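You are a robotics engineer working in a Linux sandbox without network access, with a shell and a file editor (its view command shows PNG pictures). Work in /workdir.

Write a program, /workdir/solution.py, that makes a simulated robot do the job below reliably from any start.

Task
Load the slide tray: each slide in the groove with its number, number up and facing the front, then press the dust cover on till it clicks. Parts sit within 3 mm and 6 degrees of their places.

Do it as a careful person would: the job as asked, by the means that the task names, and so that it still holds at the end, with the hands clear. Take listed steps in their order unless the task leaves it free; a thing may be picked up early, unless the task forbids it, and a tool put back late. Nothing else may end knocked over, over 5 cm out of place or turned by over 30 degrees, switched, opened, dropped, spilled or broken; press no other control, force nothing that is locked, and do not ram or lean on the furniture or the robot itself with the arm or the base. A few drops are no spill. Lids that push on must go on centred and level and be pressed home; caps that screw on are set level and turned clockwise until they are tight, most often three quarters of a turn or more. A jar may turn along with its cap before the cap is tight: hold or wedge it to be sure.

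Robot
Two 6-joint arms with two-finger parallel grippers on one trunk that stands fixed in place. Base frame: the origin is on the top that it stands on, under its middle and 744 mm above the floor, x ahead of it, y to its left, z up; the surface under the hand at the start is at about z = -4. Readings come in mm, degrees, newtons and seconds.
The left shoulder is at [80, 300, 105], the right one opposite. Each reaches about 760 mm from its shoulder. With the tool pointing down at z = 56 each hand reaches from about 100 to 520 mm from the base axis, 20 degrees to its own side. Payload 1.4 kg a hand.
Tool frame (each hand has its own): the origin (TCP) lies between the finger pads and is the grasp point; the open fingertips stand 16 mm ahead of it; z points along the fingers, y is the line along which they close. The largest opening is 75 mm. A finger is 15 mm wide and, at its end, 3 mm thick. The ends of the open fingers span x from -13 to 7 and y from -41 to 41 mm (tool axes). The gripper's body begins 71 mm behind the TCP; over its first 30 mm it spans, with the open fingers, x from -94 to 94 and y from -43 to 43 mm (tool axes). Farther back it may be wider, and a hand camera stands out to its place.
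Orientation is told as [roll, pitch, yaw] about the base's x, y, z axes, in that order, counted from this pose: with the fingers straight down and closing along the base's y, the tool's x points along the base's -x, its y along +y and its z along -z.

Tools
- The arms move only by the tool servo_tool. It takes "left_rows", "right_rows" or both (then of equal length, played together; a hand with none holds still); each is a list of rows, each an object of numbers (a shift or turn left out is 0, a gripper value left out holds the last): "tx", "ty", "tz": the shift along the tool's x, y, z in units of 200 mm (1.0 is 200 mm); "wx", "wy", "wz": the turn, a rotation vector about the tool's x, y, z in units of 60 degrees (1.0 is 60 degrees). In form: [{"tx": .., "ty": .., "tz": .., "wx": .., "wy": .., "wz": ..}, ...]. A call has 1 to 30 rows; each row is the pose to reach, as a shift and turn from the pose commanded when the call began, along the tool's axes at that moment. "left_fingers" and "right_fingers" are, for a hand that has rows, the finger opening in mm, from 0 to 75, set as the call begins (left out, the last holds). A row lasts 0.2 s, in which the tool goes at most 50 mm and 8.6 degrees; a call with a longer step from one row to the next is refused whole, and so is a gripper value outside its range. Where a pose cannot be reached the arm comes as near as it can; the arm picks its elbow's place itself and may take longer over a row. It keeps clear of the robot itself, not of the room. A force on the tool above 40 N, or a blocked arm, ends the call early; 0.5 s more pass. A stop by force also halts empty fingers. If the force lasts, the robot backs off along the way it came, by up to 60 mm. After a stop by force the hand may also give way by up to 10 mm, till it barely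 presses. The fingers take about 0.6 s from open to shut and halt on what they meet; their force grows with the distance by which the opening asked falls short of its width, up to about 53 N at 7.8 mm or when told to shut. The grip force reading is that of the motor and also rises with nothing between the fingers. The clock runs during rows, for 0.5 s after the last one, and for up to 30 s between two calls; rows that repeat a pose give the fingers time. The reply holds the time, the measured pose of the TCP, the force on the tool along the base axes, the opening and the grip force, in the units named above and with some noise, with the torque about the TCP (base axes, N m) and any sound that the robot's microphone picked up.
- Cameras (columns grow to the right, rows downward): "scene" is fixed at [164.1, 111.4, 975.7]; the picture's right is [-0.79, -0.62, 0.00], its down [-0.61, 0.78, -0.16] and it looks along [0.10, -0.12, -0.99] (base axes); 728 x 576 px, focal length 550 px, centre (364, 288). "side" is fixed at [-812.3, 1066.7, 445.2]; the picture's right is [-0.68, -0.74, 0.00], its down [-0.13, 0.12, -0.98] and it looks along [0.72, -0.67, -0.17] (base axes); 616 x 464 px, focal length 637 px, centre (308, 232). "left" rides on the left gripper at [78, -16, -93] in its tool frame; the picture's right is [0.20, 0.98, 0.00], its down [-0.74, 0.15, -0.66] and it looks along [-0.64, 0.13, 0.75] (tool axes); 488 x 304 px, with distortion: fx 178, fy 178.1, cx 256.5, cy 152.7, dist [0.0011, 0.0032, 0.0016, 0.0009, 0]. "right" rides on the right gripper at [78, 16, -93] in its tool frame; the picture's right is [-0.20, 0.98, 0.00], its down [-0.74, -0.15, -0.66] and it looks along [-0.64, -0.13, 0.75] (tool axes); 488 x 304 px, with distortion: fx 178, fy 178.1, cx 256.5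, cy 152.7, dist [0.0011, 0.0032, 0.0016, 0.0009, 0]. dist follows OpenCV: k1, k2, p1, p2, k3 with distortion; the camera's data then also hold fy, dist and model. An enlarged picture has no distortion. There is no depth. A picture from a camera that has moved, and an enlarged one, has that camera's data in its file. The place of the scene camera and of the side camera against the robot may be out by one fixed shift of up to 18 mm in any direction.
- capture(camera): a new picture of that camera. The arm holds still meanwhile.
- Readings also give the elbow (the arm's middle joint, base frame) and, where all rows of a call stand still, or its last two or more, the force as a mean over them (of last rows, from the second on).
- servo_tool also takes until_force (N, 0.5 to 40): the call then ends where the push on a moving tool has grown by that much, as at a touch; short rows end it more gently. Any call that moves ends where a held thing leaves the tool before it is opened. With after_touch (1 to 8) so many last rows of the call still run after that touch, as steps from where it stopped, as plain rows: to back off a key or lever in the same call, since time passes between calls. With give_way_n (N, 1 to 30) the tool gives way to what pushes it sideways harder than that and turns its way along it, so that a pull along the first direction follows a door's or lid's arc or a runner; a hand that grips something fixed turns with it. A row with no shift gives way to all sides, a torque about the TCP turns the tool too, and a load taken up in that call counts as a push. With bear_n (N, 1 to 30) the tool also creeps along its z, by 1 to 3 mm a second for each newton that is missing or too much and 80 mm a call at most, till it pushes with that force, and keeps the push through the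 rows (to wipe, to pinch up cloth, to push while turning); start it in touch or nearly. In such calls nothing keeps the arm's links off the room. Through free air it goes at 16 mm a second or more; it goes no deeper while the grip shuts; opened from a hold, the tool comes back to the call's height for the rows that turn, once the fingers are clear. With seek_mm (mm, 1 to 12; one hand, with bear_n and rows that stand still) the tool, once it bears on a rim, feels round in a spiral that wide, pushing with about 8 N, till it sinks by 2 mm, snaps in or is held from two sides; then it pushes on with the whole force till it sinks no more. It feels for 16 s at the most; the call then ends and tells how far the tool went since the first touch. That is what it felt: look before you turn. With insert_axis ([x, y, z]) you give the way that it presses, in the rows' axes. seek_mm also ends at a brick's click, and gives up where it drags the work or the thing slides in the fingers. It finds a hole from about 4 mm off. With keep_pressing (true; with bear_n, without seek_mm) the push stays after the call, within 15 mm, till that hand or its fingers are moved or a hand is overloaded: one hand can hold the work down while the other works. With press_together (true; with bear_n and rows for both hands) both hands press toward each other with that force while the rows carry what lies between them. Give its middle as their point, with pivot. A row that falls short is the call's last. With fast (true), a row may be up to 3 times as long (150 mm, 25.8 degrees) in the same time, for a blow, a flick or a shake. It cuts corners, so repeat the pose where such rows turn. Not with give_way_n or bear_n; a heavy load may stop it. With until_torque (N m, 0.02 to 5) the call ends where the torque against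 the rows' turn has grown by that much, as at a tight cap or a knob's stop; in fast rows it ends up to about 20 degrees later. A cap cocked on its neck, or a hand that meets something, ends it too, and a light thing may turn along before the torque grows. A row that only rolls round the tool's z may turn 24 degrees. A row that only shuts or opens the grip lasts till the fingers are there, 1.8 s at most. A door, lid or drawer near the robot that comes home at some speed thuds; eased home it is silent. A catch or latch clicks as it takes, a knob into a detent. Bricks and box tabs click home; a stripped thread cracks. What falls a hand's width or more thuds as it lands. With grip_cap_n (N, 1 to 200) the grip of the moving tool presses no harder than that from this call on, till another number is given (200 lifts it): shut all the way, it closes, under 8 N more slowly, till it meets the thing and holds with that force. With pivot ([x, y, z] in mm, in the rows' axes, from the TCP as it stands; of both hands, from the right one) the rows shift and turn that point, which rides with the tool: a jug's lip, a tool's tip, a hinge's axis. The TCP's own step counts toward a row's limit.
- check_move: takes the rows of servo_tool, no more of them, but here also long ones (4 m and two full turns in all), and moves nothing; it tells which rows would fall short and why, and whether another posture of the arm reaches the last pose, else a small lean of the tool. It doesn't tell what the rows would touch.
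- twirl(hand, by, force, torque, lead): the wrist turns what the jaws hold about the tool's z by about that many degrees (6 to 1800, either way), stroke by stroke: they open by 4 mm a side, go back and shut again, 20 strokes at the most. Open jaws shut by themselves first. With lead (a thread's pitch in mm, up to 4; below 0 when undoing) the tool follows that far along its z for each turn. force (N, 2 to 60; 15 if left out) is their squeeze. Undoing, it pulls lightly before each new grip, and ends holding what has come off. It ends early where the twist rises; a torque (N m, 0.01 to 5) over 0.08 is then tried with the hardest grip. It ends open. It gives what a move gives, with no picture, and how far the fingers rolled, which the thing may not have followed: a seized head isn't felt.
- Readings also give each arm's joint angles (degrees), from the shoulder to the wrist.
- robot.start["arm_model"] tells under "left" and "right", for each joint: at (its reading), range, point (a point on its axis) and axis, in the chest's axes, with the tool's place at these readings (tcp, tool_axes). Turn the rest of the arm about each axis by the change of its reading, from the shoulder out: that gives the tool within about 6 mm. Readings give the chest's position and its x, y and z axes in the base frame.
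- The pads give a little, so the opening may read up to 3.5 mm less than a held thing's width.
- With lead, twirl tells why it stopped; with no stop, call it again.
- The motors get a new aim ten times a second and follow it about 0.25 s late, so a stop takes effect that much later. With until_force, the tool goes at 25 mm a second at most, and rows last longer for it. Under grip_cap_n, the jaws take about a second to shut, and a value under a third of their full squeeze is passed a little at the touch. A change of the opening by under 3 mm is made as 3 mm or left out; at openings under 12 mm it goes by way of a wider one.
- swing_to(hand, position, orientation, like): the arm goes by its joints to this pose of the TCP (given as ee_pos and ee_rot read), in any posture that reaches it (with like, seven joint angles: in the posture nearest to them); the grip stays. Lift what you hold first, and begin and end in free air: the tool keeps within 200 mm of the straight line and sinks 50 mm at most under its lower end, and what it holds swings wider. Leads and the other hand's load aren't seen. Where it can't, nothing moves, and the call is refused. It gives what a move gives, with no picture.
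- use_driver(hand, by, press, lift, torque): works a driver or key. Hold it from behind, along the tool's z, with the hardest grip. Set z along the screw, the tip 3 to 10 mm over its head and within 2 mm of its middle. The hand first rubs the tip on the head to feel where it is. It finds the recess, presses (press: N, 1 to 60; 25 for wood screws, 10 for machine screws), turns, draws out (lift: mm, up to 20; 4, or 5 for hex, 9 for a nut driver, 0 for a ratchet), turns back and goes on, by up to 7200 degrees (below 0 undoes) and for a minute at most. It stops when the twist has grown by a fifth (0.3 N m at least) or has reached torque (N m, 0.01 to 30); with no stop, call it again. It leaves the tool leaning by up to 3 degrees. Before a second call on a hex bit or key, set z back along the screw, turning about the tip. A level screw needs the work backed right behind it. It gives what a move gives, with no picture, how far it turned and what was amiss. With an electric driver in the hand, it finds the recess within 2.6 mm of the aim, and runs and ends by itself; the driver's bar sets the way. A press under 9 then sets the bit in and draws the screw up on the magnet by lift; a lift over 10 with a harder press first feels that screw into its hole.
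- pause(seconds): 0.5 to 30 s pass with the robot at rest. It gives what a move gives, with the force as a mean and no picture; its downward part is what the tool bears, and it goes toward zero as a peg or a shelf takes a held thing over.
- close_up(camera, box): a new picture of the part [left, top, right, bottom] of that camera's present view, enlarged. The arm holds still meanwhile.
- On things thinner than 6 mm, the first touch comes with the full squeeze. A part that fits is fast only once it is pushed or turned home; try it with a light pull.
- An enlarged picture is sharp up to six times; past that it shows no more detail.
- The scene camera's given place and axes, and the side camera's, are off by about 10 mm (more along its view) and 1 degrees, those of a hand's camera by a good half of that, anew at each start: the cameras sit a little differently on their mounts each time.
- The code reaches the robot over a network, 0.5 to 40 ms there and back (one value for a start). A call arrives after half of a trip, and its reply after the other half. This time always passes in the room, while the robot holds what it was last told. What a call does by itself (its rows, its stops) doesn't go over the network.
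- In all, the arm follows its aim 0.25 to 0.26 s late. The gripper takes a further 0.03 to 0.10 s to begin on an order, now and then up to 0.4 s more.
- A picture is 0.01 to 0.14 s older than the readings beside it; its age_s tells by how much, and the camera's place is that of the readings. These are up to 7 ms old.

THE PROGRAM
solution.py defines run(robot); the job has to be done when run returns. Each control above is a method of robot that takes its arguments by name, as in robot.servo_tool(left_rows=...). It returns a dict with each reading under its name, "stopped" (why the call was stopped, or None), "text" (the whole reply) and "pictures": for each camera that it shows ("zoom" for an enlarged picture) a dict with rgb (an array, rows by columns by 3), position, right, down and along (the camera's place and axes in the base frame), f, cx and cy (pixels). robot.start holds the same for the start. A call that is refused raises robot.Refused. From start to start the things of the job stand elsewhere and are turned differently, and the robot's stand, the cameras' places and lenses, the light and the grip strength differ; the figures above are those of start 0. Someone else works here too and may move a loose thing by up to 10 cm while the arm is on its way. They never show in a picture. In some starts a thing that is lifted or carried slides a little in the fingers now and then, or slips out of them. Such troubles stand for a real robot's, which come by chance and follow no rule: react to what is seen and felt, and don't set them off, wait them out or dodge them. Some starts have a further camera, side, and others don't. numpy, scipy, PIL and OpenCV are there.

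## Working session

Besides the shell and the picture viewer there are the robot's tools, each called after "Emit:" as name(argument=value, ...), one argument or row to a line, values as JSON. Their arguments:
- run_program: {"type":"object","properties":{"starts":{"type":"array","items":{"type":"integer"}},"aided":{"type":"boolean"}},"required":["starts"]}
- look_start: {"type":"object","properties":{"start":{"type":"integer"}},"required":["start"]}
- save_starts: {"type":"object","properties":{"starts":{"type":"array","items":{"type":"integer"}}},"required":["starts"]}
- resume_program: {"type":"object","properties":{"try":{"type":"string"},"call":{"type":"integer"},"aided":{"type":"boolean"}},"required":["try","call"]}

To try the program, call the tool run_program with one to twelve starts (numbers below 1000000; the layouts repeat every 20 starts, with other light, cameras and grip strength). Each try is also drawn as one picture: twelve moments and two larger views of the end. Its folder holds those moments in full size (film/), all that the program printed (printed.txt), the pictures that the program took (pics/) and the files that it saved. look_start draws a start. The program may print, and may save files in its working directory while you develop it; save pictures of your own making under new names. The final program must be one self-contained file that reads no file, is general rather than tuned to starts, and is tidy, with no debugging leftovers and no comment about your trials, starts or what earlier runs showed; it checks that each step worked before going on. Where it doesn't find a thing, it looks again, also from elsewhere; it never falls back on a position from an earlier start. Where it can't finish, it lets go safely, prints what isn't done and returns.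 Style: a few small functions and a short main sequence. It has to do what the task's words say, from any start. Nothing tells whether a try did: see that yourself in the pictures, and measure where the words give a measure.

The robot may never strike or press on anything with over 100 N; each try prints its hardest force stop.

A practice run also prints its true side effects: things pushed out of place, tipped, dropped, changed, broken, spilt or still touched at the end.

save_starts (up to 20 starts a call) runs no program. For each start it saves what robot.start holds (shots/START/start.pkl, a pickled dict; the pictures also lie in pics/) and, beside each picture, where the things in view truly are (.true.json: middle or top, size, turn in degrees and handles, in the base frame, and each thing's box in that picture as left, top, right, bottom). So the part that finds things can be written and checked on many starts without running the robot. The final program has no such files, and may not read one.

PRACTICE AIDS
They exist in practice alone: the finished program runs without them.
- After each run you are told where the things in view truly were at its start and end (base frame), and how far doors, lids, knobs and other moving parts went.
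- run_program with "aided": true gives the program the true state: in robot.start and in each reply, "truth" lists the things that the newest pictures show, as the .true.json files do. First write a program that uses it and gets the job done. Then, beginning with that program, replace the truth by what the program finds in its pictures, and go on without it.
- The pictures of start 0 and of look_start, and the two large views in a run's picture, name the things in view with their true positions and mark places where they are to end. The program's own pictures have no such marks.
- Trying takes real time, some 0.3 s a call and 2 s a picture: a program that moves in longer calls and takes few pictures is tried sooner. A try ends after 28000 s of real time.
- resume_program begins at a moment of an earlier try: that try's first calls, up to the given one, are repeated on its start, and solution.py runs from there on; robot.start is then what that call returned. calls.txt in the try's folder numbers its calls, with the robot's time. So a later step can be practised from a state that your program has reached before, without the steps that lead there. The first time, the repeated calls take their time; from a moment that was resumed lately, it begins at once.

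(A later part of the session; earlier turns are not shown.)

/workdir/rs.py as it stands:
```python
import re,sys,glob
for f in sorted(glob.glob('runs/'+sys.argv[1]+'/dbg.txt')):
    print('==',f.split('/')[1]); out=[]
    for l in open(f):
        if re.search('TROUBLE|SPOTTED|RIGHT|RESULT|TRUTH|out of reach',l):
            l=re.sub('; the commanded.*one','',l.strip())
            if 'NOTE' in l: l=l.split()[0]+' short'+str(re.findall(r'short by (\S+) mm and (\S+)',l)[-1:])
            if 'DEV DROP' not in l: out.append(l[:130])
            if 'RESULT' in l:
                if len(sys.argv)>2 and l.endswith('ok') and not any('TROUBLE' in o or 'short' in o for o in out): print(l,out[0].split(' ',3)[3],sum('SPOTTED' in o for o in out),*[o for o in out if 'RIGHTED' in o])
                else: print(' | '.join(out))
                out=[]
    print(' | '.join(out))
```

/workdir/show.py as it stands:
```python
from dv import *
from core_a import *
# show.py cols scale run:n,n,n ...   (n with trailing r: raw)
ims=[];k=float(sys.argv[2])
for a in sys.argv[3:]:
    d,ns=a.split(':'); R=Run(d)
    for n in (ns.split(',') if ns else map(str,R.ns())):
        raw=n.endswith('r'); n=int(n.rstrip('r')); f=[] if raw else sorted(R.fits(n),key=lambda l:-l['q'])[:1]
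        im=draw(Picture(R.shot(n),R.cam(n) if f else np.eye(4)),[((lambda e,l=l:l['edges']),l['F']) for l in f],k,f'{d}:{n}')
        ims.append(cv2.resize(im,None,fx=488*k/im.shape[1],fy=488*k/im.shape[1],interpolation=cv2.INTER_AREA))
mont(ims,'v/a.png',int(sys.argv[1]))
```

```bash
cd /workdir; python3 rs.py '020*'
```

```text
== 020_start0
#84 TRUTH 11 [-31.4 -182.0 10.0] 0.00 70 | #87 SPOTTED 11 [-33.0 -183.2 9.2] [0.3 0.0 0.9] [-0.9 -0.0 0.3] 0.74 | #105 RIGHTING -51.94 [-1.7 0.0 29.7] 10 | #119 RIGHTED [-9.3 0.2 21.3 1.0 -29.5 0.9] 0.51 | #119 TROUBLE the slide did not swing upright | #129 TRUTH 11 [-30.3 -180.1 9.0] 0.00 71 | #132 SPOTTED 11 [-31.5 -181.6 9.5] [0.3 0.0 1.0] [-1.0 -0.0 0.3] 0.84 | #144 RIGHTING -54.35 [-2.2 -0.0 32.0] 10 | #158 RIGHTED [-9.3 0.1 21.7 0.3 -32.9 0.4] 0.49 | #158 TROUBLE the slide did not swing upright | #168 TRUTH 11 [-31.3 -179.0 9.0] 1.00 70 | #171 SPOTTED 11 [-32.9 -180.8 9.4] [0.3 0.0 0.9] [-0.9 -0.0 0.3] 0.83 | #185 RIGHTING -52.94 [-3.2 -0.0 30.2] 10 | #199 RIGHTED [-12.2 0.2 22.3 -0.7 -8.3 -0.6] 0.38 | #199 TROUBLE the slide did not swing upright | #209 TRUTH 11 [-27.2 -178.2 9.0] 0.00 72 | #212 SPOTTED 11 [-28.9 -180.3 8.9] [0.3 -0.0 1.0] [-1.0 -0.0 0.3] 0.84 | #224 RIGHTING -55.30 [-1.7 0.0 33.3] 10 | #238 RIGHTED [-2.9 1.0 18.6 0.7 -45.6 0.5] 0.43 | #238 TROUBLE the slide did not swing upright | #248 TRUTH 11 [-27.2 -178.2 9.0] -6.00 73 | #251 SPOTTED 11 [-29.0 -180.0 9.1] [0.3 0.0 1.0] [-1.0 0.1 0.3] 0.78 | #257 TROUBLE the slide is not where it was | #262 TRUTH 11 [-27.2 -178.2 9.0] -6.00 73 | #266 SPOTTED 11 [-28.3 -180.7 8.8] [0.3 -0.0 1.0] [-1.0 0.1 0.3] 0.79 | #272 TROUBLE the slide is not where it was | #277 TRUTH 11 [-27.2 -178.2 9.0] -6.00 73 | #280 SPOTTED 11 [-28.6 -179.5 9.2] [0.3 0.0 1.0] [-1.0 0.1 0.3] 0.81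 | #282 TROUBLE slide 11 could not be put into its groove | #282 RESULT 11 FAIL
#303 TRUTH 10 [0.2 291.2 1.0] 0.00 90 | #307 SPOTTED 10 [30.7 213.7 21.6] [-1.0 0.0 -0.0] [0.0 0.0 -1.0] 0.74 | #316 TROUBLE the fingers missed | #317 TROUBLE stopped in row 3 (left hand): the held thing left the tool | #317 RESULT 10 FAIL
#343 TRUTH 9 [48.6 -182.8 17.0] 0.00 51 | #346 SPOTTED 9 [17.7 -132.5 20.2] [-1.0 -0.0 -0.0] [0.0 -0.0 -1.0] 0.74 | #352 TROUBLE the slide is not where it was | #357 TRUTH 9 [48.6 -182.8 17.0] 0.00 51 | #362 SPOTTED 9 [-29.5 -179.4 11.2] [0.2 -0.0 1.0] [-1.0 0.1 0.2] 0.83 | #368 TROUBLE the slide is not where it was | #373 TRUTH 9 [48.6 -182.8 17.0] 0.00 51 | #376 SPOTTED 9 [-30.3 -180.4 9.3] [0.3 0.0 1.0] [-1.0 0.1 0.3] 0.78 | #384 TROUBLE the slide is not where it was | #389 TRUTH 9 [48.6 -182.8 17.0] 0.00 51 | #392 SPOTTED 9 [48.3 -184.8 15.4] [0.7 -0.0 -0.8] [0.8 0.0 0.7] 0.99 | #398 TROUBLE another slide is there | #403 TRUTH 9 [48.6 -182.8 17.0] 0.00 51 | #407 SPOTTED 9 [91.3 -210.1 67.6] [0.6 0.0 0.8] [0.8 0.2 -0.6] 0.97 | #413 TROUBLE the slide is not where it was | #418 TRUTH 9 [48.6 -182.8 17.0] 0.00 51 | #421 SPOTTED 9 [148.4 -129.7 21.0] [0.7 -0.0 0.7] [0.7 0.3 -0.7] 0.86 | #433 TROUBLE the slide is not where it was | #438 TRUTH 9 [48.6 -182.8 16.0] 0.00 52 | #441 SPOTTED 9 [112.9 -86.7 62.3] [0.7 -0.0 0.7] [-0.7 -0.1 0.7] 0.88 | #443 TROUBLE slide 9 could not be put into its groove | #443 RESULT 9 FAIL
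#464 TRUTH 8 [108.8 134.3 31.0] 1.00 17 | #467 SPOTTED 8 [108.3 136.0 32.2] [1.0 -0.0 0.0] [-0.0 0.3 1.0] 0.88 | #493 TRUTH 8 [32.1 0.3 30.0] 0.00 0 | #493 RESULT 8 ok
#510 TRUTH 7 [7.4 -163.6 25.0] -2.00 0 | #513 SPOTTED 7 [-30.3 -179.8 11.1] [0.2 -0.0 1.0] [-1.0 0.1 0.2] 0.84 | #525 RIGHTING -57.20 [-2.4 -0.0 31.8] 10 | #539 RIGHTED [-5.7 0.9 18.7 0.5 -50.3 -0.1] 0.43 | #539 TROUBLE the slide did not swing upright | #549 TRUTH 7 [7.4 -163.6 25.0] -2.00 0 | #552 SPOTTED 7 [-30.8 -180.3 9.2] [0.3 0.0 1.0] [-1.0 0.2 0.3] 0.89 | #560 TROUBLE the slide is not where it was | #565 TRUTH 7 [7.4 -163.6 25.0] -2.00 0 | #568 SPOTTED 7 [-31.6 -180.1 9.4] [0.3 0.0 1.0] [-1.0 0.2 0.3] 0.90 | #576 TROUBLE the slide is not where it was | #581 TRUTH 7 [7.4 -163.6 25.0] -2.00 0 | #584 SPOTTED 7 [-31.4 -180.1 9.1] [0.3 0.0 1.0] [-1.0 0.2 0.3] 0.90 | #590 TROUBLE the slide is not where it was | #595 TRUTH 7 [7.4 -163.6 25.0] -2.00 0 | #598 SPOTTED 7 [-31.3 -179.8 9.6] [0.3 0.0 1.0] [-1.0 0.2 0.3] 0.89 | #606 TROUBLE the slide is not where it was | #611 TRUTH 7 [7.4 -163.6 25.0] -2.00 0 | #614 SPOTTED 7 [-31.7 -180.0 9.3] [0.3 0.0 1.0] [-1.0 0.2 0.3] 0.90 | #622 TROUBLE the slide is not where it was | #627 TRUTH 7 [7.4 -163.6 25.0] -2.00 0 | #630 SPOTTED 7 [-31.5 -179.7 9.5] [0.3 0.0 1.0] [-1.0 0.2 0.3] 0.90 | #632 TROUBLE slide 7 could not be put into its groove | #632 RESULT 7 FAIL
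#653 TRUTH 6 [62.4 159.0 9.0] 9.00 107 | #656 SPOTTED 6 [61.1 162.9 10.0] [-0.3 0.0 -1.0] [0.9 0.2 -0.3] 0.97 | #668 RIGHTING 124.17 [2.9 0.0 32.2] -40 | #682 RIGHTED [-13.4 -0.6 34.3 1.6 -7.6 2.0] 0.60 | #682 TROUBLE the slide did not swing upright | #692 TRUTH 6 [64.5 159.8 9.0] 8.00 106 | #695 SPOTTED 6 [61.7 163.9 9.9] [-0.3 0.0 -1.0] [1.0 0.1 -0.3] 0.94 | #707 RIGHTING 123.45 [3.8 0.0 32.0] -40 | #721 RIGHTED [6.1 -0.4 15.2 0.8 -0.7 1.3] 0.49 | #721 TROUBLE the slide did not swing upright | #731 TRUTH 6 [65.6 161.8 9.0] 7.00 106 | #734 SPOTTED 6 [63.2 166.2 9.5] [-0.3 0.0 -1.0] [1.0 0.1 -0.3] 0.92 | #746 RIGHTING 123.52 [3.2 0.0 33.2] -40 | #760 RIGHTED [-6.2 0.2 29.8 -0.3 -24.1 0.1] 0.49 | #760 TROUBLE the slide did not swing upright | #770 TRUTH 6 [66.6 162.7 9.0] 7.00 106 | #773 SPOTTED 6 [63.2 167.8 8.3] [-0.3 0.0 -1.0] [1.0 0.1 -0.3] 0.94 | #785 RIGHTING 123.36 [2.5 0.0 32.3] -40 | #799 RIGHTED [11.0 -0.3 17.9 0.6 -13.3 1.0] 0.48 | #799 TROUBLE the slide did not swing upright | #809 TRUTH 6 [68.7 164.6 8.0] 6.00 105 | #812 SPOTTED 6 [65.2 168.0 8.9] [-0.3 0.0 -1.0] [1.0 0.1 -0.3] 0.92 | #824 RIGHTING 122.71 [1.5 0.0 32.5] -40 | #838 RIGHTED [-10.0 -0.8 32.1 2.6 -6.0 2.2] 0.58 | #838 TROUBLE the slide did not swing upright | #848 TRUTH 6 [69.8 165.6 8.0] 6.00 105 | #851 SPOTTED 6 [66.9 169.5 8.7] [-0.3 -0.0 -1.0] [1.0 0.1 -0.3] 0.92 | #863 RIGHTING 122.35 [4.0 0.0 31.8] -40 | #877 RIGHTED [-1.9 -0.2 19.9 1.3 -3.5 1.6] 0.49 | #877 TROUBLE the slide did not swing upright | #887 TRUTH 6 [70.8 166.5 1.0] 3.00 90 | #890 SPOTTED 6 [68.0 171.7 1.5] [0.0 -0.0 -1.0] [1.0 0.1 0.0] 0.92 | #892 TROUBLE slide 6 could not be put into its groove | #892 RESULT 6 FAIL
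#914 TRUTH 5 [-94.2 -269.4 1.0] -89.00 90 | #917 SPOTTED 5 [-97.6 -273.1 6.9] [0.1 0.0 1.0] [-0.0 1.0 0.0] 0.76 | #929 TROUBLE the fingers missed | #935 TRUTH 5 [-94.2 -269.4 1.0] -89.00 90 | #938 SPOTTED 5 [-96.5 -271.7 3.7] [0.0 0.0 1.0] [-0.0 1.0 -0.0] 0.84 | #959 TRUTH 5 [-102.7 -86.7 1.0] -21.00 90 | #962 SPOTTED 5 [-102.8 -87.4 2.1] [-0.1 0.0 1.0] [-0.9 0.3 -0.1] 0.86 | #980 RIGHTING -75.10 [0.6 -0.0 27.7] 10 | #994 RIGHTED [-0.8 -0.1 31.9 1.7 -11.8 1.4] 0.44 | #994 TROUBLE the slide did not swing upright | #1004 TRUTH 5 [-106.1 -88.3 1.0] -20.00 90 | #1007 SPOTTED 5 [-106.5 -88.9 1.4] [-0.1 0.0 1.0] [-0.9 0.3 -0.1] 0.90 | #1025 RIGHTING -75.62 [0.5 -0.0 30.1] 10 | #1039 RIGHTED [2.1 -1.7 51.3 0.5 -12.1 -0.0] 0.40 | #1039 TROUBLE the slide did not swing upright | #1049 TRUTH 5 [-106.2 -89.3 1.0] -20.00 90 | #1052 SPOTTED 5 [-107.1 -89.2 2.2] [-0.1 0.0 1.0] [-0.9 0.3 -0.1] 0.91 | #1070 RIGHTING -75.06 [0.5 0.0 30.3] 10 | #1084 RIGHTED [17.2 1.6 24.5 0.5 -59.2 -0.9] 0.30 | #1084 TROUBLE the slide did not swing upright | #1094 TRUTH 5 [-106.2 -89.3 1.0] -19.00 90 | #1097 SPOTTED 5 [-107.3 -89.3 2.1] [-0.1 0.0 1.0] [-0.9 0.3 -0.1] 0.90 | #1115 RIGHTING -75.10 [0.7 0.0 30.8] 10 | #1129 RIGHTED [9.4 0.2 44.0 -0.3 -10.1 -0.2] 0.46 | #1129 TROUBLE the slide did not swing upright | #1139 TRUTH 5 [-107.1 -88.3 1.0] -19.00 90 | #1142 SPOTTED 5 [-107.5 -88.6 1.7] [-0.1 0.0 1.0] [-0.9 0.3 -0.1] 0.88 | #1144 TROUBLE slide 5 could not be put into its groove | #1144 RESULT 5 FAIL
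#1165 TRUTH 4 [27.1 -340.2 10.0] -53.00 111 | #1168 SPOTTED 4 [26.4 -342.6 9.8] [-0.2 0.3 -0.9] [0.6 -0.8 -0.3] 0.87 | #1193 TRUTH 4 [-110.6 -102.2 4.0] -21.00 90 | #1196 SPOTTED 4 [-110.7 -102.8 3.4] [0.0 -0.0 -1.0] [0.9 -0.4 0.0] 0.92 | #1214 RIGHTING 108.16 [-0.6 0.0 34.4] -40 | #1228 RIGHTED [8.7 -0.0 23.9 -1.5 -44.8 -0.7] 0.45 | #1228 TROUBLE the slide did not swing upright | #1238 TRUTH 4 [-110.5 -97.2 4.0] -21.00 90 | #1241 SPOTTED 4 [-112.1 -98.7 3.7] [-0.0 -0.0 -1.0] [0.9 -0.4 0.0] 0.92 | #1253 RIGHTING 107.77 [1.9 0.0 33.5] -40 | #1267 RIGHTED [11.8 0.3 22.9 0.0 -46.9 -1.2] 0.62 | #1308 TRUTH 4 [-28.1 -1.0 35.0] 0.00 90 | #1321 SPOTTED 4 [78.8 7.8 38.7] [0.7 0.0 0.7] [-0.1 -1.0 0.1] 0.75 | #1327 TROUBLE the slide is not where it was | #1332 TRUTH 4 [-28.1 -1.0 35.0] 0.00 90 | #1335 SPOTTED 4 [171.6 -13.9 -5.5] [-0.7 0.0 -0.7] [-0.7 0.0 0.7] 0.92 | #1341 TROUBLE another slide is there | #1346 TRUTH 4 [-28.1 -1.0 35.0] 0.00 90 | #1349 SPOTTED 4 [150.1 2.4 22.5] [0.7 -0.0 0.7] [0.2 0.9 -0.3] 0.78 | #1350 short[('10.0', '0.0')] | #1355 TROUBLE the slide is not where it was | #1360 TRUTH 4 [-28.1 -1.0 35.0] 0.00 90 | #1361 short[('6.0', '0.0')] | #1363 SPOTTED 4 [151.5 -1.2 19.6] [0.7 -0.0 0.7] [-0.7 0.0 0.7] 0.86 | #1364 short[('10.0', '0.0')] | #1365 TROUBLE slide 4 could not be put into its groove | #1365 RESULT 4 FAIL
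#1386 TRUTH 3 [72.4 211.6 3.0] 9.00 90 | #1389 SPOTTED 3 [-2.8 295.9 2.9] [-0.0 -0.0 1.0] [-1.0 0.0 -0.0] 0.70 | #1407 RIGHTING -74.33 [0.5 0.0 29.5] 10 | #1421 RIGHTED [-12.0 -1.1 29.9 1.6 1.6 1.9] 0.48 | #1421 TROUBLE the slide did not swing upright | #1431 TRUTH 3 [72.4 211.6 3.0] 9.00 90 | #1434 SPOTTED 3 [-0.4 297.3 10.1] [-0.5 -0.0 0.9] [-0.9 -0.0 -0.5] 0.87 | #1446 RIGHTING -99.00 [-2.3 0.0 32.7] 10 | #1460 RIGHTED [-10.1 -1.1 20.6 1.0 -9.5 1.6] 0.47 | #1460 TROUBLE the slide did not swing upright | #1470 TRUTH 3 [72.4 211.6 3.0] 9.00 90 | #1473 SPOTTED 3 [-1.5 297.5 11.2] [-0.4 0.0 0.9] [-0.9 0.0 -0.4] 0.85 | #1485 RIGHTING -96.01 [-2.3 -0.0 32.6] 10 | #1499 RIGHTED [-8.9 -0.6 19.2 1.3 -5.2 1.1] 0.42 | #1499 TROUBLE the slide did not swing upright | #1509 TRUTH 3 [72.4 211.6 3.0] 9.00 90 | #1512 SPOTTED 3 [-1.1 299.0 10.9] [-0.4 0.0 0.9] [-0.9 0.0 -0.4] 0.86 | #1518 TROUBLE the slide is not where it was | #1523 TRUTH 3 [72.4 211.6 3.0] 9.00 90 | #1526 SPOTTED 3 [-10.1 244.2 2.0] [-0.1 -0.0 1.0] [-1.0 -0.0 -0.1] 0.83 | #1544 RIGHTING -74.96 [0.4 -0.0 29.5] 10 | #1558 RIGHTED [-13.3 -1.2 31.2 1.3 0.2 1.3] 0.53 | #1558 TROUBLE the slide did not swing upright | #1568 TRUTH 3 [72.4 211.6 3.0] 9.00 90 | #1571 SPOTTED 3 [-8.5 243.0 2.5] [-0.1 -0.0 1.0] [-1.0 -0.0 -0.1] 0.92 | #1589 RIGHTING -74.90 [0.2 -0.0 29.5] 10 | #1603 RIGHTED [-11.9 -1.1 30.1 1.7 1.9 1.7] 0.54 | #1603 TROUBLE the slide did not swing upright | #1613 TRUTH 3 [72.4 211.6 3.0] 9.00 90 | #1616 SPOTTED 3 [-6.5 242.1 2.7] [-0.1 0.0 1.0] [-1.0 -0.0 -0.1] 0.92 | #1618 TROUBLE slide 3 could not be put into its groove | #1618 RESULT 3 FAIL
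#1639 TRUTH 2 [-20.7 -135.4 3.0] 0.00 90 | #1643 SPOTTED 2 [-19.6 -136.4 1.6] [0.0 -0.1 -1.0] [1.0 0.0 0.0] 0.94 | #1661 RIGHTING 107.85 [-1.5 0.0 33.3] -40 | #1675 RIGHTED [-2.4 0.5 34.5 -2.1 -12.4 -2.1] 0.57 | #1675 TROUBLE the slide did not swing upright | #1685 TRUTH 2 [-24.7 -135.2 10.0] 0.00 103 | #1689 SPOTTED 2 [-24.2 -136.7 8.4] [-0.2 -0.0 -1.0] [1.0 -0.0 -0.2] 0.94 | #1701 RIGHTING 120.65 [2.5 0.0 32.2] -40 | #1715 RIGHTED [-4.2 0.8 21.2 0.7 -11.7 0.1] 0.53 | #1715 TROUBLE the slide did not swing upright | #1725 TRUTH 2 [-23.7 -134.3 10.0] -1.00 103 | #1729 SPOTTED 2 [-24.8 -135.6 8.6] [-0.2 -0.0 -1.0] [1.0 -0.0 -0.2] 0.94 | #1741 RIGHTING 120.18 [3.1 -0.0 31.8] -40 | #1755 RIGHTED [-3.1 0.8 20.2 0.3 -11.6 -0.2] 0.49 | #1755 TROUBLE the slide did not swing upright | #1765 TRUTH 2 [-24.7 -134.2 10.0] -1.00 103 | #1769 SPOTTED 2 [-24.5 -135.9 8.3] [-0.2 -0.0 -1.0] [1.0 -0.0 -0.2] 0.94 | #1781 RIGHTING 120.54 [2.8 -0.0 31.6] -40 | #1795 RIGHTED [-9.5 0.4 24.4 -0.4 -22.3 -0.8] 0.56 | #1795 TROUBLE the slide did not swing upright | #1805 TRUTH 2 [-25.7 -134.2 10.0] -1.00 103 | #1810 SPOTTED 2 [-26.1 -137.3 8.4] [-0.2 -0.0 -1.0] [1.0 -0.0 -0.2] 0.97 | #1822 RIGHTING 121.07 [3.0 0.0 32.4] -40 | #1836 RIGHTED [-9.1 0.6 23.8 -0.3 -19.1 -0.7] 0.56 | #1836 TROUBLE the slide did not swing upright | #1846 TRUTH 2 [-25.7 -133.2 10.0] -1.00 103 | #1851 SPOTTED 2 [-24.9 -135.0 8.5] [-0.2 -0.0 -1.0] [1.0 -0.0 -0.2] 1.00 | #1863 RIGHTING 121.01 [2.3 -0.0 32.3] -40 | #1877 RIGHTED [-10.7 0.5 25.2 -0.7 -18.7 -0.8] 0.55 | #1877 TROUBLE the slide did not swing upright | #1887 TRUTH 2 [-25.7 -134.2 10.0] -2.00 103 | #1891 SPOTTED 2 [-24.6 -136.0 8.5] [-0.2 -0.0 -1.0] [1.0 -0.0 -0.2] 0.97 | #1893 TROUBLE slide 2 could not be put into its groove | #1893 RESULT 2 FAIL
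#1914 TRUTH 1 [153.2 203.8 -1.0] -3.00 103 | #1918 SPOTTED 1 [151.6 210.8 0.7] [-0.2 0.0 -1.0] [1.0 -0.0 -0.2] 0.99 | #1930 RIGHTING 120.42 [1.4 0.0 32.3] -40 | #1944 RIGHTED [4.3 -0.2 14.0 1.6 -2.4 2.6] 0.53 | #1944 TROUBLE the slide did not swing upright | #1954 TRUTH 1 [155.2 203.7 -1.0] -4.00 102 | #1957 SPOTTED 1 [153.1 211.5 0.5] [-0.2 -0.0 -1.0] [1.0 -0.1 -0.2] 1.00 | #1969 RIGHTING 119.56 [2.2 0.0 31.9] -40 | #1983 RIGHTED [4.6 0.4 13.5 2.7 -3.2 1.9] 0.53 | #1983 TROUBLE the slide did not swing upright | #1993 TRUTH 1 [156.2 203.7 -1.0] -4.00 102 | #1996 SPOTTED 1 [154.5 210.7 0.2] [-0.2 0.0 -1.0] [1.0 -0.1 -0.2] 0.99 | #2008 RIGHTING 119.36 [1.8 -0.0 33.3] -40 | #2022 RIGHTED [8.7 0.1 19.6 0.7 -12.3 1.1] 0.58 | #2022 TROUBLE the slide did not swing upright | #2032 TRUTH 1 [158.2 203.6 -2.0] -4.00 101 | #2035 SPOTTED 1 [155.8 209.1 0.2] [-0.2 -0.0 -1.0] [1.0 -0.1 -0.2] 0.96 | #2047 RIGHTING 118.13 [2.0 0.0 33.1] -40 | #2061 RIGHTED [-0.1 0.1 21.7 0.5 -10.8 0.7] 0.45 | #2061 TROUBLE the slide did not swing upright | #2071 TRUTH 1 [158.2 203.6 -2.0] -4.00 101 | #2074 SPOTTED 1 [156.7 210.6 0.3] [-0.2 -0.0 -1.0] [1.0 -0.1 -0.2] 0.99 | #2086 RIGHTING 118.60 [2.0 0.0 32.6] -40 | #2100 RIGHTED [5.0 -0.4 14.1 1.0 -4.9 2.7] 0.51 | #2100 TROUBLE the slide did not swing upright | #2110 TRUTH 1 [160.2 204.5 -2.0] -5.00 101 | #2113 SPOTTED 1 [157.9 211.5 0.1] [-0.2 -0.0 -1.0] [1.0 -0.1 -0.2] 0.99 | #2125 RIGHTING 117.95 [1.7 0.0 32.0] -40 | #2139 RIGHTED [-1.9 -0.1 22.4 1.0 -11.8 0.7] 0.49 | #2139 TROUBLE the slide did not swing upright | #2149 TRUTH 1 [162.3 205.5 -2.0] -4.00 100 | #2152 SPOTTED 1 [159.7 213.5 -0.2] [-0.2 -0.0 -1.0] [1.0 -0.1 -0.2] 0.97 | #2154 TROUBLE slide 1 could not be put into its groove | #2154 RESULT 1 FAIL

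== 020_start7
#84 TRUTH 11 [-87.7 -240.2 9.0] 0.00 107 | #88 SPOTTED 11 [31.1 -128.0 -3.0] [-0.7 -0.0 -0.7] [0.3 0.9 -0.3] 0.78 | #94 TROUBLE the slide is not where it was | #95 short[('8.0', '0.0')] | #99 TRUTH 11 [-87.7 -240.2 9.0] 0.00 107 | #104 SPOTTED 11 [128.7 -95.4 12.3] [0.7 -0.0 0.8] [0.8 -0.0 -0.7] 0.80 | #119 TROUBLE the fingers missed | #125 TRUTH 11 [-87.7 -240.2 9.0] 0.00 107 | #128 SPOTTED 11 [151.9 -54.3 23.7] [0.7 -0.0 0.7] [0.7 0.1 -0.7] 0.87 | #129 short[('5.0', '0.0')] | #134 TROUBLE another slide is there | #139 TRUTH 11 [-87.7 -240.2 9.0] 0.00 107 | #142 SPOTTED 11 [146.9 -34.3 28.8] [0.7 -0.0 0.7] [0.7 0.0 -0.7] 0.85 | #143 short[('9.0', '0.0')] | #148 TROUBLE the slide is not where it was | #153 TRUTH 11 [-87.7 -240.2 9.0] 0.00 107 | #156 SPOTTED 11 [155.6 -10.9 18.8] [0.7 -0.0 0.7] [-0.7 0.0 0.7] 0.88 | #157 short[('19.0', '1.0')] | #162 TROUBLE the slide is not where it was | #167 TRUTH 11 [-87.7 -240.2 9.0] 0.00 107 | #168 short[('5.0', '0.0')] | #171 SPOTTED 11 [149.6 9.1 24.8] [0.7 -0.0 0.7] [0.7 0.0 -0.7] 0.88 | #176 short[('5.0', '0.0')] | #177 TROUBLE the slide is not where it was | #182 TRUTH 11 [-87.7 -240.2 9.0] 0.00 107 | #185 SPOTTED 11 [193.8 18.0 7.3] [-0.7 -0.0 -0.7] [0.0 1.0 -0.0] 0.91 | #187 TROUBLE slide 11 could not be put into its groove | #187 RESULT 11 FAIL
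#208 TRUTH 10 [72.8 263.7 2.0] 267.00 90 | #211 SPOTTED 10 [72.0 266.2 0.1] [-0.0 0.0 -1.0] [-0.0 -1.0 -0.0] 0.92 | #236 TRUTH 10 [-112.2 89.1 2.0] -19.00 90 | #239 SPOTTED 10 [-111.0 88.8 -1.5] [0.0 -0.0 -1.0] [0.9 -0.3 0.0] 1.00 | #257 RIGHTING 107.82 [-0.4 -0.0 32.9] -40 | #264 TROUBLE stopped in row 4 (left hand): the held thing left the tool | #270 TRUTH 10 [78.9 289.9 2.0] -1.00 90 | #273 SPOTTED 10 [79.4 294.6 -0.9] [0.0 0.0 -1.0] [1.0 -0.0 0.0] 0.92 | #291 RIGHTING 108.05 [-0.6 0.0 33.5] -40 | #298 TROUBLE stopped in row 4 (left hand): the held thing left the tool | #304 TRUTH 10 [78.0 287.9 2.0] 0.00 90 | #307 SPOTTED 10 [77.6 291.4 -0.5] [0.0 0.0 -1.0] [1.0 0.0 0.0] 0.92 | #325 RIGHTING 108.41 [-0.5 0.0 34.5] -40 | #339 RIGHTED [3.9 -0.0 18.8 1.1 -0.8 0.5] 0.45 | #339 TROUBLE the slide did not swing upright | #349 TRUTH 10 [72.0 287.7 2.0] 1.00 90 | #352 SPOTTED 10 [71.9 290.4 -1.0] [0.0 0.0 -1.0] [1.0 0.0 0.0] 0.92 | #370 RIGHTING 108.06 [-0.7 0.0 34.0] -40 | #377 TROUBLE stopped in row 4 (left hand): the held thing left the tool | #383 TRUTH 10 [78.9 289.9 2.0] -2.00 90 | #386 SPOTTED 10 [78.7 292.9 -0.6] [0.0 0.0 -1.0] [1.0 -0.0 0.0] 0.92 | #404 RIGHTING 108.32 [-0.8 0.0 33.6] -40 | #411 TROUBLE stopped in row 4 (left hand): the held thing left the tool | #417 TRUTH 10 [80.0 289.0 2.0] -1.00 90 | #420 SPOTTED 10 [80.3 292.8 -0.8] [0.0 0.0 -1.0] [1.0 -0.0 0.0] 0.92 | #422 TROUBLE slide 10 could not be put into its groove | #422 RESULT 10 FAIL
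#443 TRUTH 9 [45.2 -204.5 10.0] 6.00 107 | #446 SPOTTED 9 [44.9 -206.8 9.7] [-0.3 0.0 -1.0] [1.0 0.1 -0.3] 0.98 | #464 RIGHTING 125.02 [-1.6 0.0 31.2] -40 | #478 RIGHTED [-11.4 0.5 20.5 -0.4 -26.3 -0.9] 0.49 | #478 TROUBLE the slide did not swing upright | #488 TRUTH 9 [45.2 -205.5 10.0] 5.00 107 | #491 SPOTTED 9 [45.2 -207.8 9.8] [-0.3 0.0 -1.0] [1.0 0.1 -0.3] 0.95 | #503 RIGHTING 124.45 [2.2 0.0 31.8] -40 | #517 RIGHTED [10.9 -0.9 40.3 -0.1 -12.5 -1.0] 0.44 | #517 TROUBLE the slide did not swing upright | #527 TRUTH 9 [46.2 -206.5 9.0] 5.00 107 | #530 SPOTTED 9 [46.3 -208.2 9.4] [-0.3 0.0 -1.0] [1.0 0.1 -0.3] 0.97 | #542 RIGHTING 124.03 [2.9 -0.0 31.9] -40 | #556 RIGHTED [4.0 -2.2 42.8 -0.4 -24.5 -0.6] 0.34 | #556 TROUBLE the slide did not swing upright | #566 TRUTH 9 [46.3 -207.5 9.0] 5.00 107 | #569 SPOTTED 9 [46.0 -209.8 9.3] [-0.3 0.0 -1.0] [1.0 0.1 -0.3] 0.97 | #581 RIGHTING 124.27 [2.5 0.0 32.3] -40 | #595 RIGHTED [10.1 -1.9 38.3 -0.3 -23.2 -0.9] 0.30 | #595 TROUBLE the slide did not swing upright | #605 TRUTH 9 [46.3 -207.5 10.0] 5.00 107 | #608 SPOTTED 9 [45.6 -209.9 9.7] [-0.3 0.0 -1.0] [1.0 0.1 -0.3] 0.97 | #620 RIGHTING 124.07 [2.4 0.0 31.5] -40 | #634 RIGHTED [18.0 0.7 31.3 0.3 -35.8 0.3] 0.43 | #634 TROUBLE the slide did not swing upright | #644 TRUTH 9 [47.3 -208.5 9.0] 5.00 106 | #647 SPOTTED 9 [47.1 -210.3 9.1] [-0.3 0.0 -1.0] [1.0 0.1 -0.3] 0.99 | #659 RIGHTING 123.65 [2.0 0.0 31.5] -40 | #673 RIGHTED [-0.6 1.1 45.7 0.7 -29.1 0.3] 0.37 | #673 TROUBLE the slide did not swing upright | #683 TRUTH 9 [48.2 -206.4 9.0] 4.00 106 | #686 SPOTTED 9 [47.5 -208.0 8.9] [-0.3 0.0 -1.0] [1.0 0.1 -0.3] 0.99 | #688 TROUBLE slide 9 could not be put into its groove | #688 RESULT 9 FAIL
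#709 TRUTH 8 [110.6 127.9 31.0] 0.00 17 | #712 SPOTTED 8 [108.5 209.3 25.5] [-1.0 0.0 -0.0] [0.0 0.0 -1.0] 0.72 | #720 TROUBLE the slide is not where it was | #725 TRUTH 8 [110.6 127.9 31.0] 0.00 17 | #730 SPOTTED 8 [109.3 129.6 30.3] [1.0 0.0 0.0] [-0.0 -0.3 0.9] 0.83 | #756 TRUTH 8 [32.0 0.1 30.0] 0.00 0 | #756 RESULT 8 ok
#773 TRUTH 7 [62.5 -183.9 30.0] -81.00 88 | #784 SPOTTED 7 [61.2 -186.4 28.0] [0.7 0.0 -0.7] [0.1 -1.0 0.1] 0.99 | #798 TROUBLE the slide is not where it was | #803 TRUTH 7 [51.4 -183.3 11.0] -87.00 88 | #806 SPOTTED 7 [49.3 -185.4 11.7] [-0.3 -0.1 -1.0] [0.1 -1.0 0.0] 0.91 | #831 TRUTH 7 [-111.3 -108.0 2.0] -21.00 90 | #834 SPOTTED 7 [-111.5 -108.0 0.7] [0.0 -0.0 -1.0] [0.9 -0.4 0.0] 0.90 | #852 RIGHTING 107.88 [-1.5 -0.0 34.0] -40 | #866 RIGHTED [3.2 0.5 28.6 0.3 -11.5 -0.6] 0.60 | #905 TROUBLE the slide doesn't go into its groove | #915 TRUTH 7 [-110.1 -112.9 2.0] -19.00 90 | #918 SPOTTED 7 [-110.4 -112.7 0.9] [0.0 -0.0 -1.0] [0.9 -0.3 0.0] 0.90 | #936 RIGHTING 107.39 [-1.6 0.0 32.9] -40 | #950 RIGHTED [5.8 0.1 26.2 -1.0 -11.4 -0.4] 0.59 | #950 TROUBLE the slide did not swing upright | #960 TRUTH 7 [-108.2 -110.8 2.0] -19.00 90 | #963 SPOTTED 7 [-108.4 -110.6 0.5] [0.0 -0.0 -1.0] [0.9 -0.3 0.0] 0.92 | #981 RIGHTING 107.38 [-1.7 0.0 33.2] -40 | #995 RIGHTED [-7.5 0.5 37.0 -0.7 -17.6 -0.6] 0.58 | #995 TROUBLE the slide did not swing upright | #1005 TRUTH 7 [-107.2 -110.8 2.0] -18.00 90 | #1008 SPOTTED 7 [-107.5 -110.5 0.6] [0.0 -0.0 -1.0] [0.9 -0.3 0.0] 0.91 | #1026 RIGHTING 107.31 [-1.6 0.0 33.0] -40 | #1040 RIGHTED [7.4 0.5 24.6 -1.4 -11.9 -1.0] 0.61 | #1079 TROUBLE the slide doesn't go into its groove | #1089 TRUTH 7 [-108.0 -115.8 2.0] -18.00 90 | #1092 SPOTTED 7 [-109.1 -115.9 0.5] [0.0 -0.0 -1.0] [1.0 -0.3 0.0] 0.91 | #1094 TROUBLE slide 7 could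 not be put into its groove | #1094 RESULT 7 FAIL
#1115 TRUTH 6 [68.5 129.5 2.0] -2.00 90 | #1118 SPOTTED 6 [69.9 131.1 0.0] [0.0 0.0 -1.0] [1.0 -0.0 0.0] 0.90 | #1136 RIGHTING 108.33 [-0.4 0.0 33.3] -40 | #1143 TROUBLE stopped in row 4 (left hand): the held thing left the tool | #1149 TRUTH 6 [79.1 285.9 5.0] -3.00 90 | #1152 SPOTTED 6 [78.8 288.6 3.5] [0.0 0.0 -1.0] [1.0 -0.1 0.0] 0.92 | #1164 RIGHTING 107.94 [1.9 0.0 31.8] -40 | #1178 RIGHTED [9.8 0.2 19.3 1.8 -38.4 -0.1] 0.56 | #1178 TROUBLE the slide did not swing upright | #1188 TRUTH 6 [81.0 287.0 5.0] -1.00 90 | #1191 SPOTTED 6 [80.1 289.4 3.8] [0.0 0.0 -1.0] [1.0 -0.0 0.0] 0.93 | #1203 RIGHTING 107.97 [2.3 0.0 32.0] -40 | #1217 RIGHTED [5.9 0.6 19.0 2.9 -6.3 1.3] 0.59 | #1217 TROUBLE the slide did not swing upright | #1227 TRUTH 6 [82.0 287.0 5.0] 0.00 90 | #1230 SPOTTED 6 [81.4 289.6 3.5] [0.0 0.0 -1.0] [1.0 -0.0 0.0] 0.97 | #1242 RIGHTING 107.63 [1.5 0.0 31.9] -40 | #1256 RIGHTED [4.2 0.4 21.9 0.9 -43.8 0.0] 0.57 | #1256 TROUBLE the slide did not swing upright | #1266 TRUTH 6 [80.0 288.0 5.0] 0.00 90 | #1269 SPOTTED 6 [79.7 291.6 3.5] [0.0 0.0 -1.0] [1.0 0.0 0.0] 1.00 | #1281 RIGHTING 107.78 [1.1 0.0 32.3] -40 | #1295 RIGHTED [5.4 0.5 22.7 1.5 -43.6 0.1] 0.56 | #1295 TROUBLE the slide did not swing upright | #1305 TRUTH 6 [80.0 289.0 5.0] 1.00 90 | #1308 SPOTTED 6 [80.4 292.4 3.4] [0.0 0.0 -1.0] [1.0 0.0 0.0] 0.97 | #1320 RIGHTING 107.96 [2.6 0.0 32.5] -40 | #1334 RIGHTED [4.6 0.4 22.1 1.4 -45.2 -0.4] 0.55 | #1334 TROUBLE the slide did not swing upright | #1344 TRUTH 6 [81.9 290.0 5.0] 3.00 90 | #1347 SPOTTED 6 [81.9 293.5 3.3] [0.0 0.0 -1.0] [1.0 0.0 0.0] 1.00 | #1349 TROUBLE slide 6 could not be put into its groove | #1349 RESULT 6 FAIL
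#1370 TRUTH 5 [-90.0 -258.3 5.0] 271.00 90 | #1373 SPOTTED 5 [-5.6 -223.8 40.0] [0.7 0.0 0.7] [-0.7 0.2 0.7] 0.72 | #1379 TROUBLE the slide is not where it was | #1384 TRUTH 5 [-90.0 -258.3 5.0] 271.00 90 | #1399 SPOTTED 5 [11.4 -142.1 19.3] [0.8 -0.0 0.5] [0.5 0.2 -0.8] 0.72 | #1405 TROUBLE the slide is not where it was | #1410 TRUTH 5 [-90.0 -258.3 5.0] 271.00 90 | #1414 SPOTTED 5 [59.2 -221.0 22.7] [0.7 0.1 0.7] [-0.0 -1.0 0.1] 0.76 | #1420 TROUBLE the slide is not where it was | #1425 TRUTH 5 [-90.0 -258.3 5.0] 271.00 90 | #1431 SPOTTED 5 [137.5 -193.3 27.5] [0.6 0.1 0.8] [0.0 1.0 -0.1] 0.72 | #1437 TROUBLE another slide is there | #1442 TRUTH 5 [-90.0 -258.3 5.0] 271.00 90 | #1445 SPOTTED 5 [111.4 -228.7 73.4] [0.7 0.1 0.7] [0.0 -1.0 0.0] 0.93 | #1453 TROUBLE the slide is not where it was | #1458 TRUTH 5 [-90.0 -258.3 5.0] 271.00 90 | #1461 SPOTTED 5 [164.2 -183.5 14.0] [0.7 -0.0 0.7] [0.0 1.0 -0.0] 0.81 | #1467 TROUBLE another slide is there | #1472 TRUTH 5 [-90.0 -258.3 5.0] 271.00 90 | #1476 SPOTTED 5 [111.1 -209.1 72.1] [0.7 0.1 0.7] [0.7 0.2 -0.7] 0.95 | #1478 TROUBLE slide 5 could not be put into its groove | #1478 RESULT 5 FAIL
#1499 TRUTH 4 [52.2 -290.4 9.0] -25.00 102 | #1502 SPOTTED 4 [49.6 -294.7 10.0] [-0.2 -0.0 -1.0] [0.9 -0.4 -0.2] 0.92 | #1517 TROUBLE the fingers missed | #1523 TRUTH 4 [53.2 -290.3 9.0] -25.00 102 | #1526 SPOTTED 4 [50.6 -294.6 10.1] [-0.2 -0.0 -1.0] [0.9 -0.4 -0.2] 0.92 | #1542 RIGHTING 119.07 [1.7 0.0 30.1] -40 | #1556 RIGHTED [-9.5 0.7 38.1 -1.0 2.0 -1.5] 0.53 | #1556 TROUBLE the slide did not swing upright | #1566 TRUTH 4 [50.2 -290.4 10.0] -24.00 103 | #1569 SPOTTED 4 [47.5 -294.3 10.4] [-0.2 -0.0 -1.0] [0.9 -0.4 -0.2] 0.92 | #1581 RIGHTING 120.18 [2.1 -0.0 33.0] -40 | #1595 RIGHTED [-0.9 -3.1 40.7 0.8 -40.3 0.9] 0.39 | #1595 TROUBLE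 the slide did not swing upright | #1605 TRUTH 4 [50.2 -291.4 9.0] -23.00 103 | #1608 SPOTTED 4 [47.7 -295.8 10.2] [-0.2 -0.0 -1.0] [0.9 -0.4 -0.2] 0.92 | #1620 RIGHTING 120.40 [1.9 0.0 33.2] -40 | #1634 RIGHTED [4.2 -3.0 38.9 -1.2 -35.3 -1.2] 0.35 | #1634 TROUBLE the slide did not swing upright | #1644 TRUTH 4 [51.2 -291.4 9.0] -22.00 103 | #1647 SPOTTED 4 [48.0 -295.4 10.3] [-0.2 -0.0 -1.0] [0.9 -0.4 -0.2] 0.92 | #1659 RIGHTING 120.32 [1.9 0.0 32.7] -40 | #1673 RIGHTED [0.6 -2.6 40.6 -0.1 -44.7 -0.2] 0.40 | #1673 TROUBLE the slide did not swing upright | #1683 TRUTH 4 [52.2 -290.4 9.0] -21.00 103 | #1686 SPOTTED 4 [49.0 -294.0 9.8] [-0.2 -0.0 -1.0] [0.9 -0.4 -0.2] 0.92 | #1698 RIGHTING 120.00 [2.1 0.0 31.5] -40 | #1712 RIGHTED [10.2 -1.8 33.5 -0.5 -19.1 -0.4] 0.46 | #1712 TROUBLE the slide did not swing upright | #1722 TRUTH 4 [52.1 -289.4 9.0] -22.00 102 | #1725 SPOTTED 4 [49.5 -292.9 9.6] [-0.2 -0.0 -1.0] [0.9 -0.4 -0.2] 0.92 | #1727 TROUBLE slide 4 could not be put into its groove | #1727 RESULT 4 FAIL
#1748 TRUTH 3 [32.9 203.3 39.0] 1.00 0 | #1751 SPOTTED 3 [32.8 205.2 37.6] [1.0 0.0 -0.0] [0.0 -0.0 1.0] 1.00 | #1779 TRUTH 3 [-48.0 -0.7 30.0] 0.00 0 | #1779 RESULT 3 ok
#1796 TRUTH 2 [-89.2 -138.2 5.0] -3.00 90 | #1799 SPOTTED 2 [-91.1 -139.4 5.6] [-0.1 -0.0 1.0] [-1.0 0.0 -0.1] 0.91 | #1811 RIGHTING -77.59 [-0.7 0.0 31.0] 10 | #1825 RIGHTED [-13.3 1.2 25.3 -0.7 -6.1 -2.3] 0.46 | #1825 TROUBLE the slide did not swing upright | #1835 TRUTH 2 [-88.3 -136.2 10.0] -2.00 102 | #1838 SPOTTED 2 [-90.0 -138.0 11.0] [-0.3 -0.0 0.9] [-0.9 0.0 -0.3] 0.90 | #1850 RIGHTING -90.72 [-2.6 -0.0 32.7] 10 | #1864 RIGHTED [-11.6 0.9 18.7 -0.6 -12.4 -1.1] 0.42 | #1864 TROUBLE the slide did not swing upright | #1874 TRUTH 2 [-88.3 -137.2 5.0] 0.00 90 | #1877 SPOTTED 2 [-90.0 -138.1 5.7]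 [-0.1 -0.0 1.0] [-1.0 -0.0 -0.1] 0.92 | #1895 RIGHTING -74.55 [-0.8 0.0 29.3] 10 | #1909 RIGHTED [-10.9 1.2 24.0 -1.0 -6.8 -1.8] 0.44 | #1909 TROUBLE the slide did not swing upright | #1919 TRUTH 2 [-86.4 -134.1 10.0] 0.00 103 | #1922 SPOTTED 2 [-88.5 -135.2 11.4] [-0.3 -0.0 0.9] [-0.9 -0.0 -0.3] 0.94 | #1934 RIGHTING -89.36 [-3.1 -0.0 31.3] 10 | #1948 RIGHTED [-14.7 0.6 22.4 -0.4 -11.3 -0.8] 0.51 | #1948 TROUBLE the slide did not swing upright | #1958 TRUTH 2 [-86.4 -134.1 10.0] 0.00 103 | #1961 SPOTTED 2 [-88.7 -135.4 11.7] [-0.3 -0.0 0.9] [-0.9 -0.0 -0.3] 0.93 | #1973 RIGHTING -89.34 [-2.6 -0.0 32.2] 10 | #1987 RIGHTED [-13.2 0.9 18.8 -0.2 -14.1 -0.9] 0.47 | #1987 TROUBLE the slide did not swing upright | #1997 TRUTH 2 [-86.4 -133.1 10.0] 1.00 103 | #2000 SPOTTED 2 [-88.7 -134.3 11.6] [-0.3 -0.0 1.0] [-1.0 -0.0 -0.3] 0.93 | #2012 RIGHTING -88.84 [-1.7 0.0 32.5] 10 | #2026 RIGHTED [-13.0 1.1 21.3 -0.7 -10.9 -0.8] 0.50 | #2026 TROUBLE the slide did not swing upright | #2036 TRUTH 2 [-86.4 -132.1 11.0] 1.00 103 | #2039 SPOTTED 2 [-88.1 -132.7 11.8] [-0.3 -0.0 1.0] [-1.0 -0.0 -0.3] 0.87 | #2041 TROUBLE slide 2 could not be put into its groove | #2041 RESULT 2 FAIL
#2062 TRUTH 1 [153.8 208.5 0.0] 3.00 104 | #2066 SPOTTED 1 [142.5 211.4 5.8] [0.4 -0.0 0.9] [-0.9 -0.1 0.4] 0.72 | #2076 TROUBLE the slide is not where it was | #2081 TRUTH 1 [153.8 208.5 0.0] 3.00 104 | #2086 SPOTTED 1 [179.2 98.4 -6.8] [-0.7 0.0 -0.7] [-0.1 1.0 0.1] 0.83 | #2092 TROUBLE another slide is there | #2097 TRUTH 1 [153.8 208.5 0.0] 3.00 104 | #2100 SPOTTED 1 [176.7 81.5 0.8] [-0.7 0.0 -0.7] [0.7 -0.0 -0.7] 0.92 | #2101 short[('6.0', '0.0')] | #2108 TROUBLE the slide is not where it was | #2113 TRUTH 1 [153.8 208.5 0.0] 3.00 104 | #2116 SPOTTED 1 [184.9 -27.6 -1.6] [-0.7 0.0 -0.7] [0.7 -0.3 -0.7] 0.90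 | #2121 short[('5.0', '0.0')] | #2122 TROUBLE the slide is not where it was | #2127 TRUTH 1 [153.8 208.5 0.0] 3.00 104 | #2128 short[('5.0', '0.0')] | #2130 SPOTTED 1 [154.5 -15.6 24.2] [0.7 -0.0 0.7] [0.7 -0.0 -0.7] 0.86 | #2131 short[('10.0', '0.0')] | #2135 short[('4.0', '0.0')] | #2136 TROUBLE another slide is there | #2141 TRUTH 1 [153.8 208.5 0.0] 3.00 104 | #2144 SPOTTED 1 [170.9 -0.1 7.6] [0.7 -0.0 0.7] [0.1 1.0 -0.1] 0.83 | #2145 short[('11.0', '0.0')] | #2150 TROUBLE the slide is not where it was | #2155 TRUTH 1 [153.8 208.5 0.0] 3.00 104 | #2156 short[('6.0', '0.0')] | #2158 SPOTTED 1 [158.6 16.2 19.4] [0.7 -0.0 0.7] [-0.7 -0.1 0.7] 0.86 | #2160 TROUBLE slide 1 could not be put into its groove | #2160 RESULT 1 FAIL
```

```bash
cd /workdir && sed -n '/^#980 RIGHTING/,/^#994 /p' runs/020_start0/dbg.txt | cut -c1-130; sed -n '/^#852 RIGHTING/,/^#866 /p' runs/020_start7/dbg.txt | cut -c1-130; python3 show.py 3 0.8 '020_start0:984r,991r,994r' '020_start7:856r,863r,866r'
```

```text
#980 RIGHTING -75.10 [0.6 -0.0 27.7] 10
#981     mv r 1804.60 [236.3, -203.2, 103.7] [0.0, -18.5, 3.6] F [1.1, 1.2, 0.8] g 49.00 21.40
#982     mv r 1806.30 [241.4, -202.6, 56.6] [0.9, 11.0, 4.3] F [-1.3, 0.2, 0.0] g 49.00 20.70
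#983     mv r 1810.30 [244.4, -201.8, 32.8] [0.8, 11.4, 4.3] F [-0.4, 0.2, 0.6] g 49.30 6.90
#984 LOOK [-96.4 -209.2 15.1 0.0 12.3 0.1]
#985     mv r 1811.70 [247.1, -204.3, 34.6] [0.4, 11.4, 4.1] F [-3.0, -0.9, -1.3] g 49.30 7.60
#986     mv r 1813.00 [248.4, -205.5, 43.7] [0.2, 12.4, 4.0] F [-2.3, 0.4, -0.1] g 49.30 7.50
#987     mv r 1814.40 [253.0, -205.8, 50.3] [0.1, 13.2, 4.0] F [-1.9, 0.7, 0.6] g 49.60 7.50
#988     mv r 1815.80 [261.0, -205.7, 53.3] [0.0, 13.7, 4.0] F [-2.1, -0.7, -0.3] g 49.60 7.80
#989     mv r 1817.10 [271.9, -204.6, 51.8] [0.2, 13.3, 4.1] F [-2.3, -0.1, -0.3] g 49.30 7.30
#990     mv r 1818.50 [279.4, -204.1, 48.7] [0.2, 13.6, 4.2] F [-2.5, -1.3, 1.8] g 49.30 6.70
#991 LOOK [-62.1 -213.1 31.5 -0.5 14.5 0.0]
#992     mv r 1820.10 [278.8, -204.2, 62.9] [0.2, 13.7, 4.2] F [-1.0, 0.4, -0.1] g 49.00 24.30
#993     mv r 1821.80 [268.4, -204.6, 144.5] [0.5, -20.3, 3.9] F [0.3, 0.2, 0.5] g 49.00 24.70
#994 RIGHTED [-0.8 -0.1 31.9 1.7 -11.8 1.4] 0.44
#852 RIGHTING 107.88 [-1.5 -0.0 34.0] -40
#853     mv r 1560.40 [340.2, -217.8, 104.6] [0.7, -18.3, -0.1] F [0.1, 0.3, -0.3] g 48.80 21.30
#854     mv r 1562.00 [336.2, -217.0, 56.2] [0.4, -37.9, 0.3] F [0.4, -0.6, 0.3] g 48.80 21.20
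#855     mv r 1565.90 [331.6, -216.6, 29.6] [0.0, -37.8, 0.3] F [0.8, -0.1, 0.7] g 49.60 7.70
#856 LOOK [-13.3 -211.3 19.6 -0.3 -38.5 0.2]
#857     mv r 1567.10 [330.4, -215.5, 32.3] [0.2, -38.2, 0.3] F [0.5, -0.5, -0.5] g 49.60 7.90
#858     mv r 1568.40 [324.7, -216.2, 38.8] [0.2, -38.4, 0.2] F [1.1, -0.5, -0.7] g 49.60 8.40
#859     mv r 1569.70 [314.9, -215.9, 43.9] [-0.1, -37.7, 0.5] F [-0.1, -0.3, 0.3] g 49.60 7.90
#860     mv r 1571.00 [307.8, -215.5, 50.9] [0.3, -38.2, 0.3] F [0.2, -0.6, -0.3] g 49.60 7.40
#861     mv r 1572.30 [298.3, -215.0, 52.2] [0.2, -38.2, 0.3] F [0.5, 0.5, 0.7] g 49.60 7.60
#862     mv r 1573.70 [289.0, -215.0, 50.8] [0.3, -38.2, 0.3] F [0.7, -0.3, 0.1] g 49.60 7.80
#863 LOOK [-55.7 -210.4 40.9 0.1 -39.0 0.3]
#864     mv r 1575.30 [289.0, -216.7, 67.1] [0.2, -38.0, 0.1] F [-0.3, 0.4, -1.0] g 48.80 22.20
#865     mv r 1576.60 [299.6, -216.6, 137.5] [0.8, -19.7, -0.4] F [-2.1, -0.6, -1.1] g 48.80 22.20
#866 RIGHTED [3.2 0.5 28.6 0.3 -11.5 -0.6] 0.60
```

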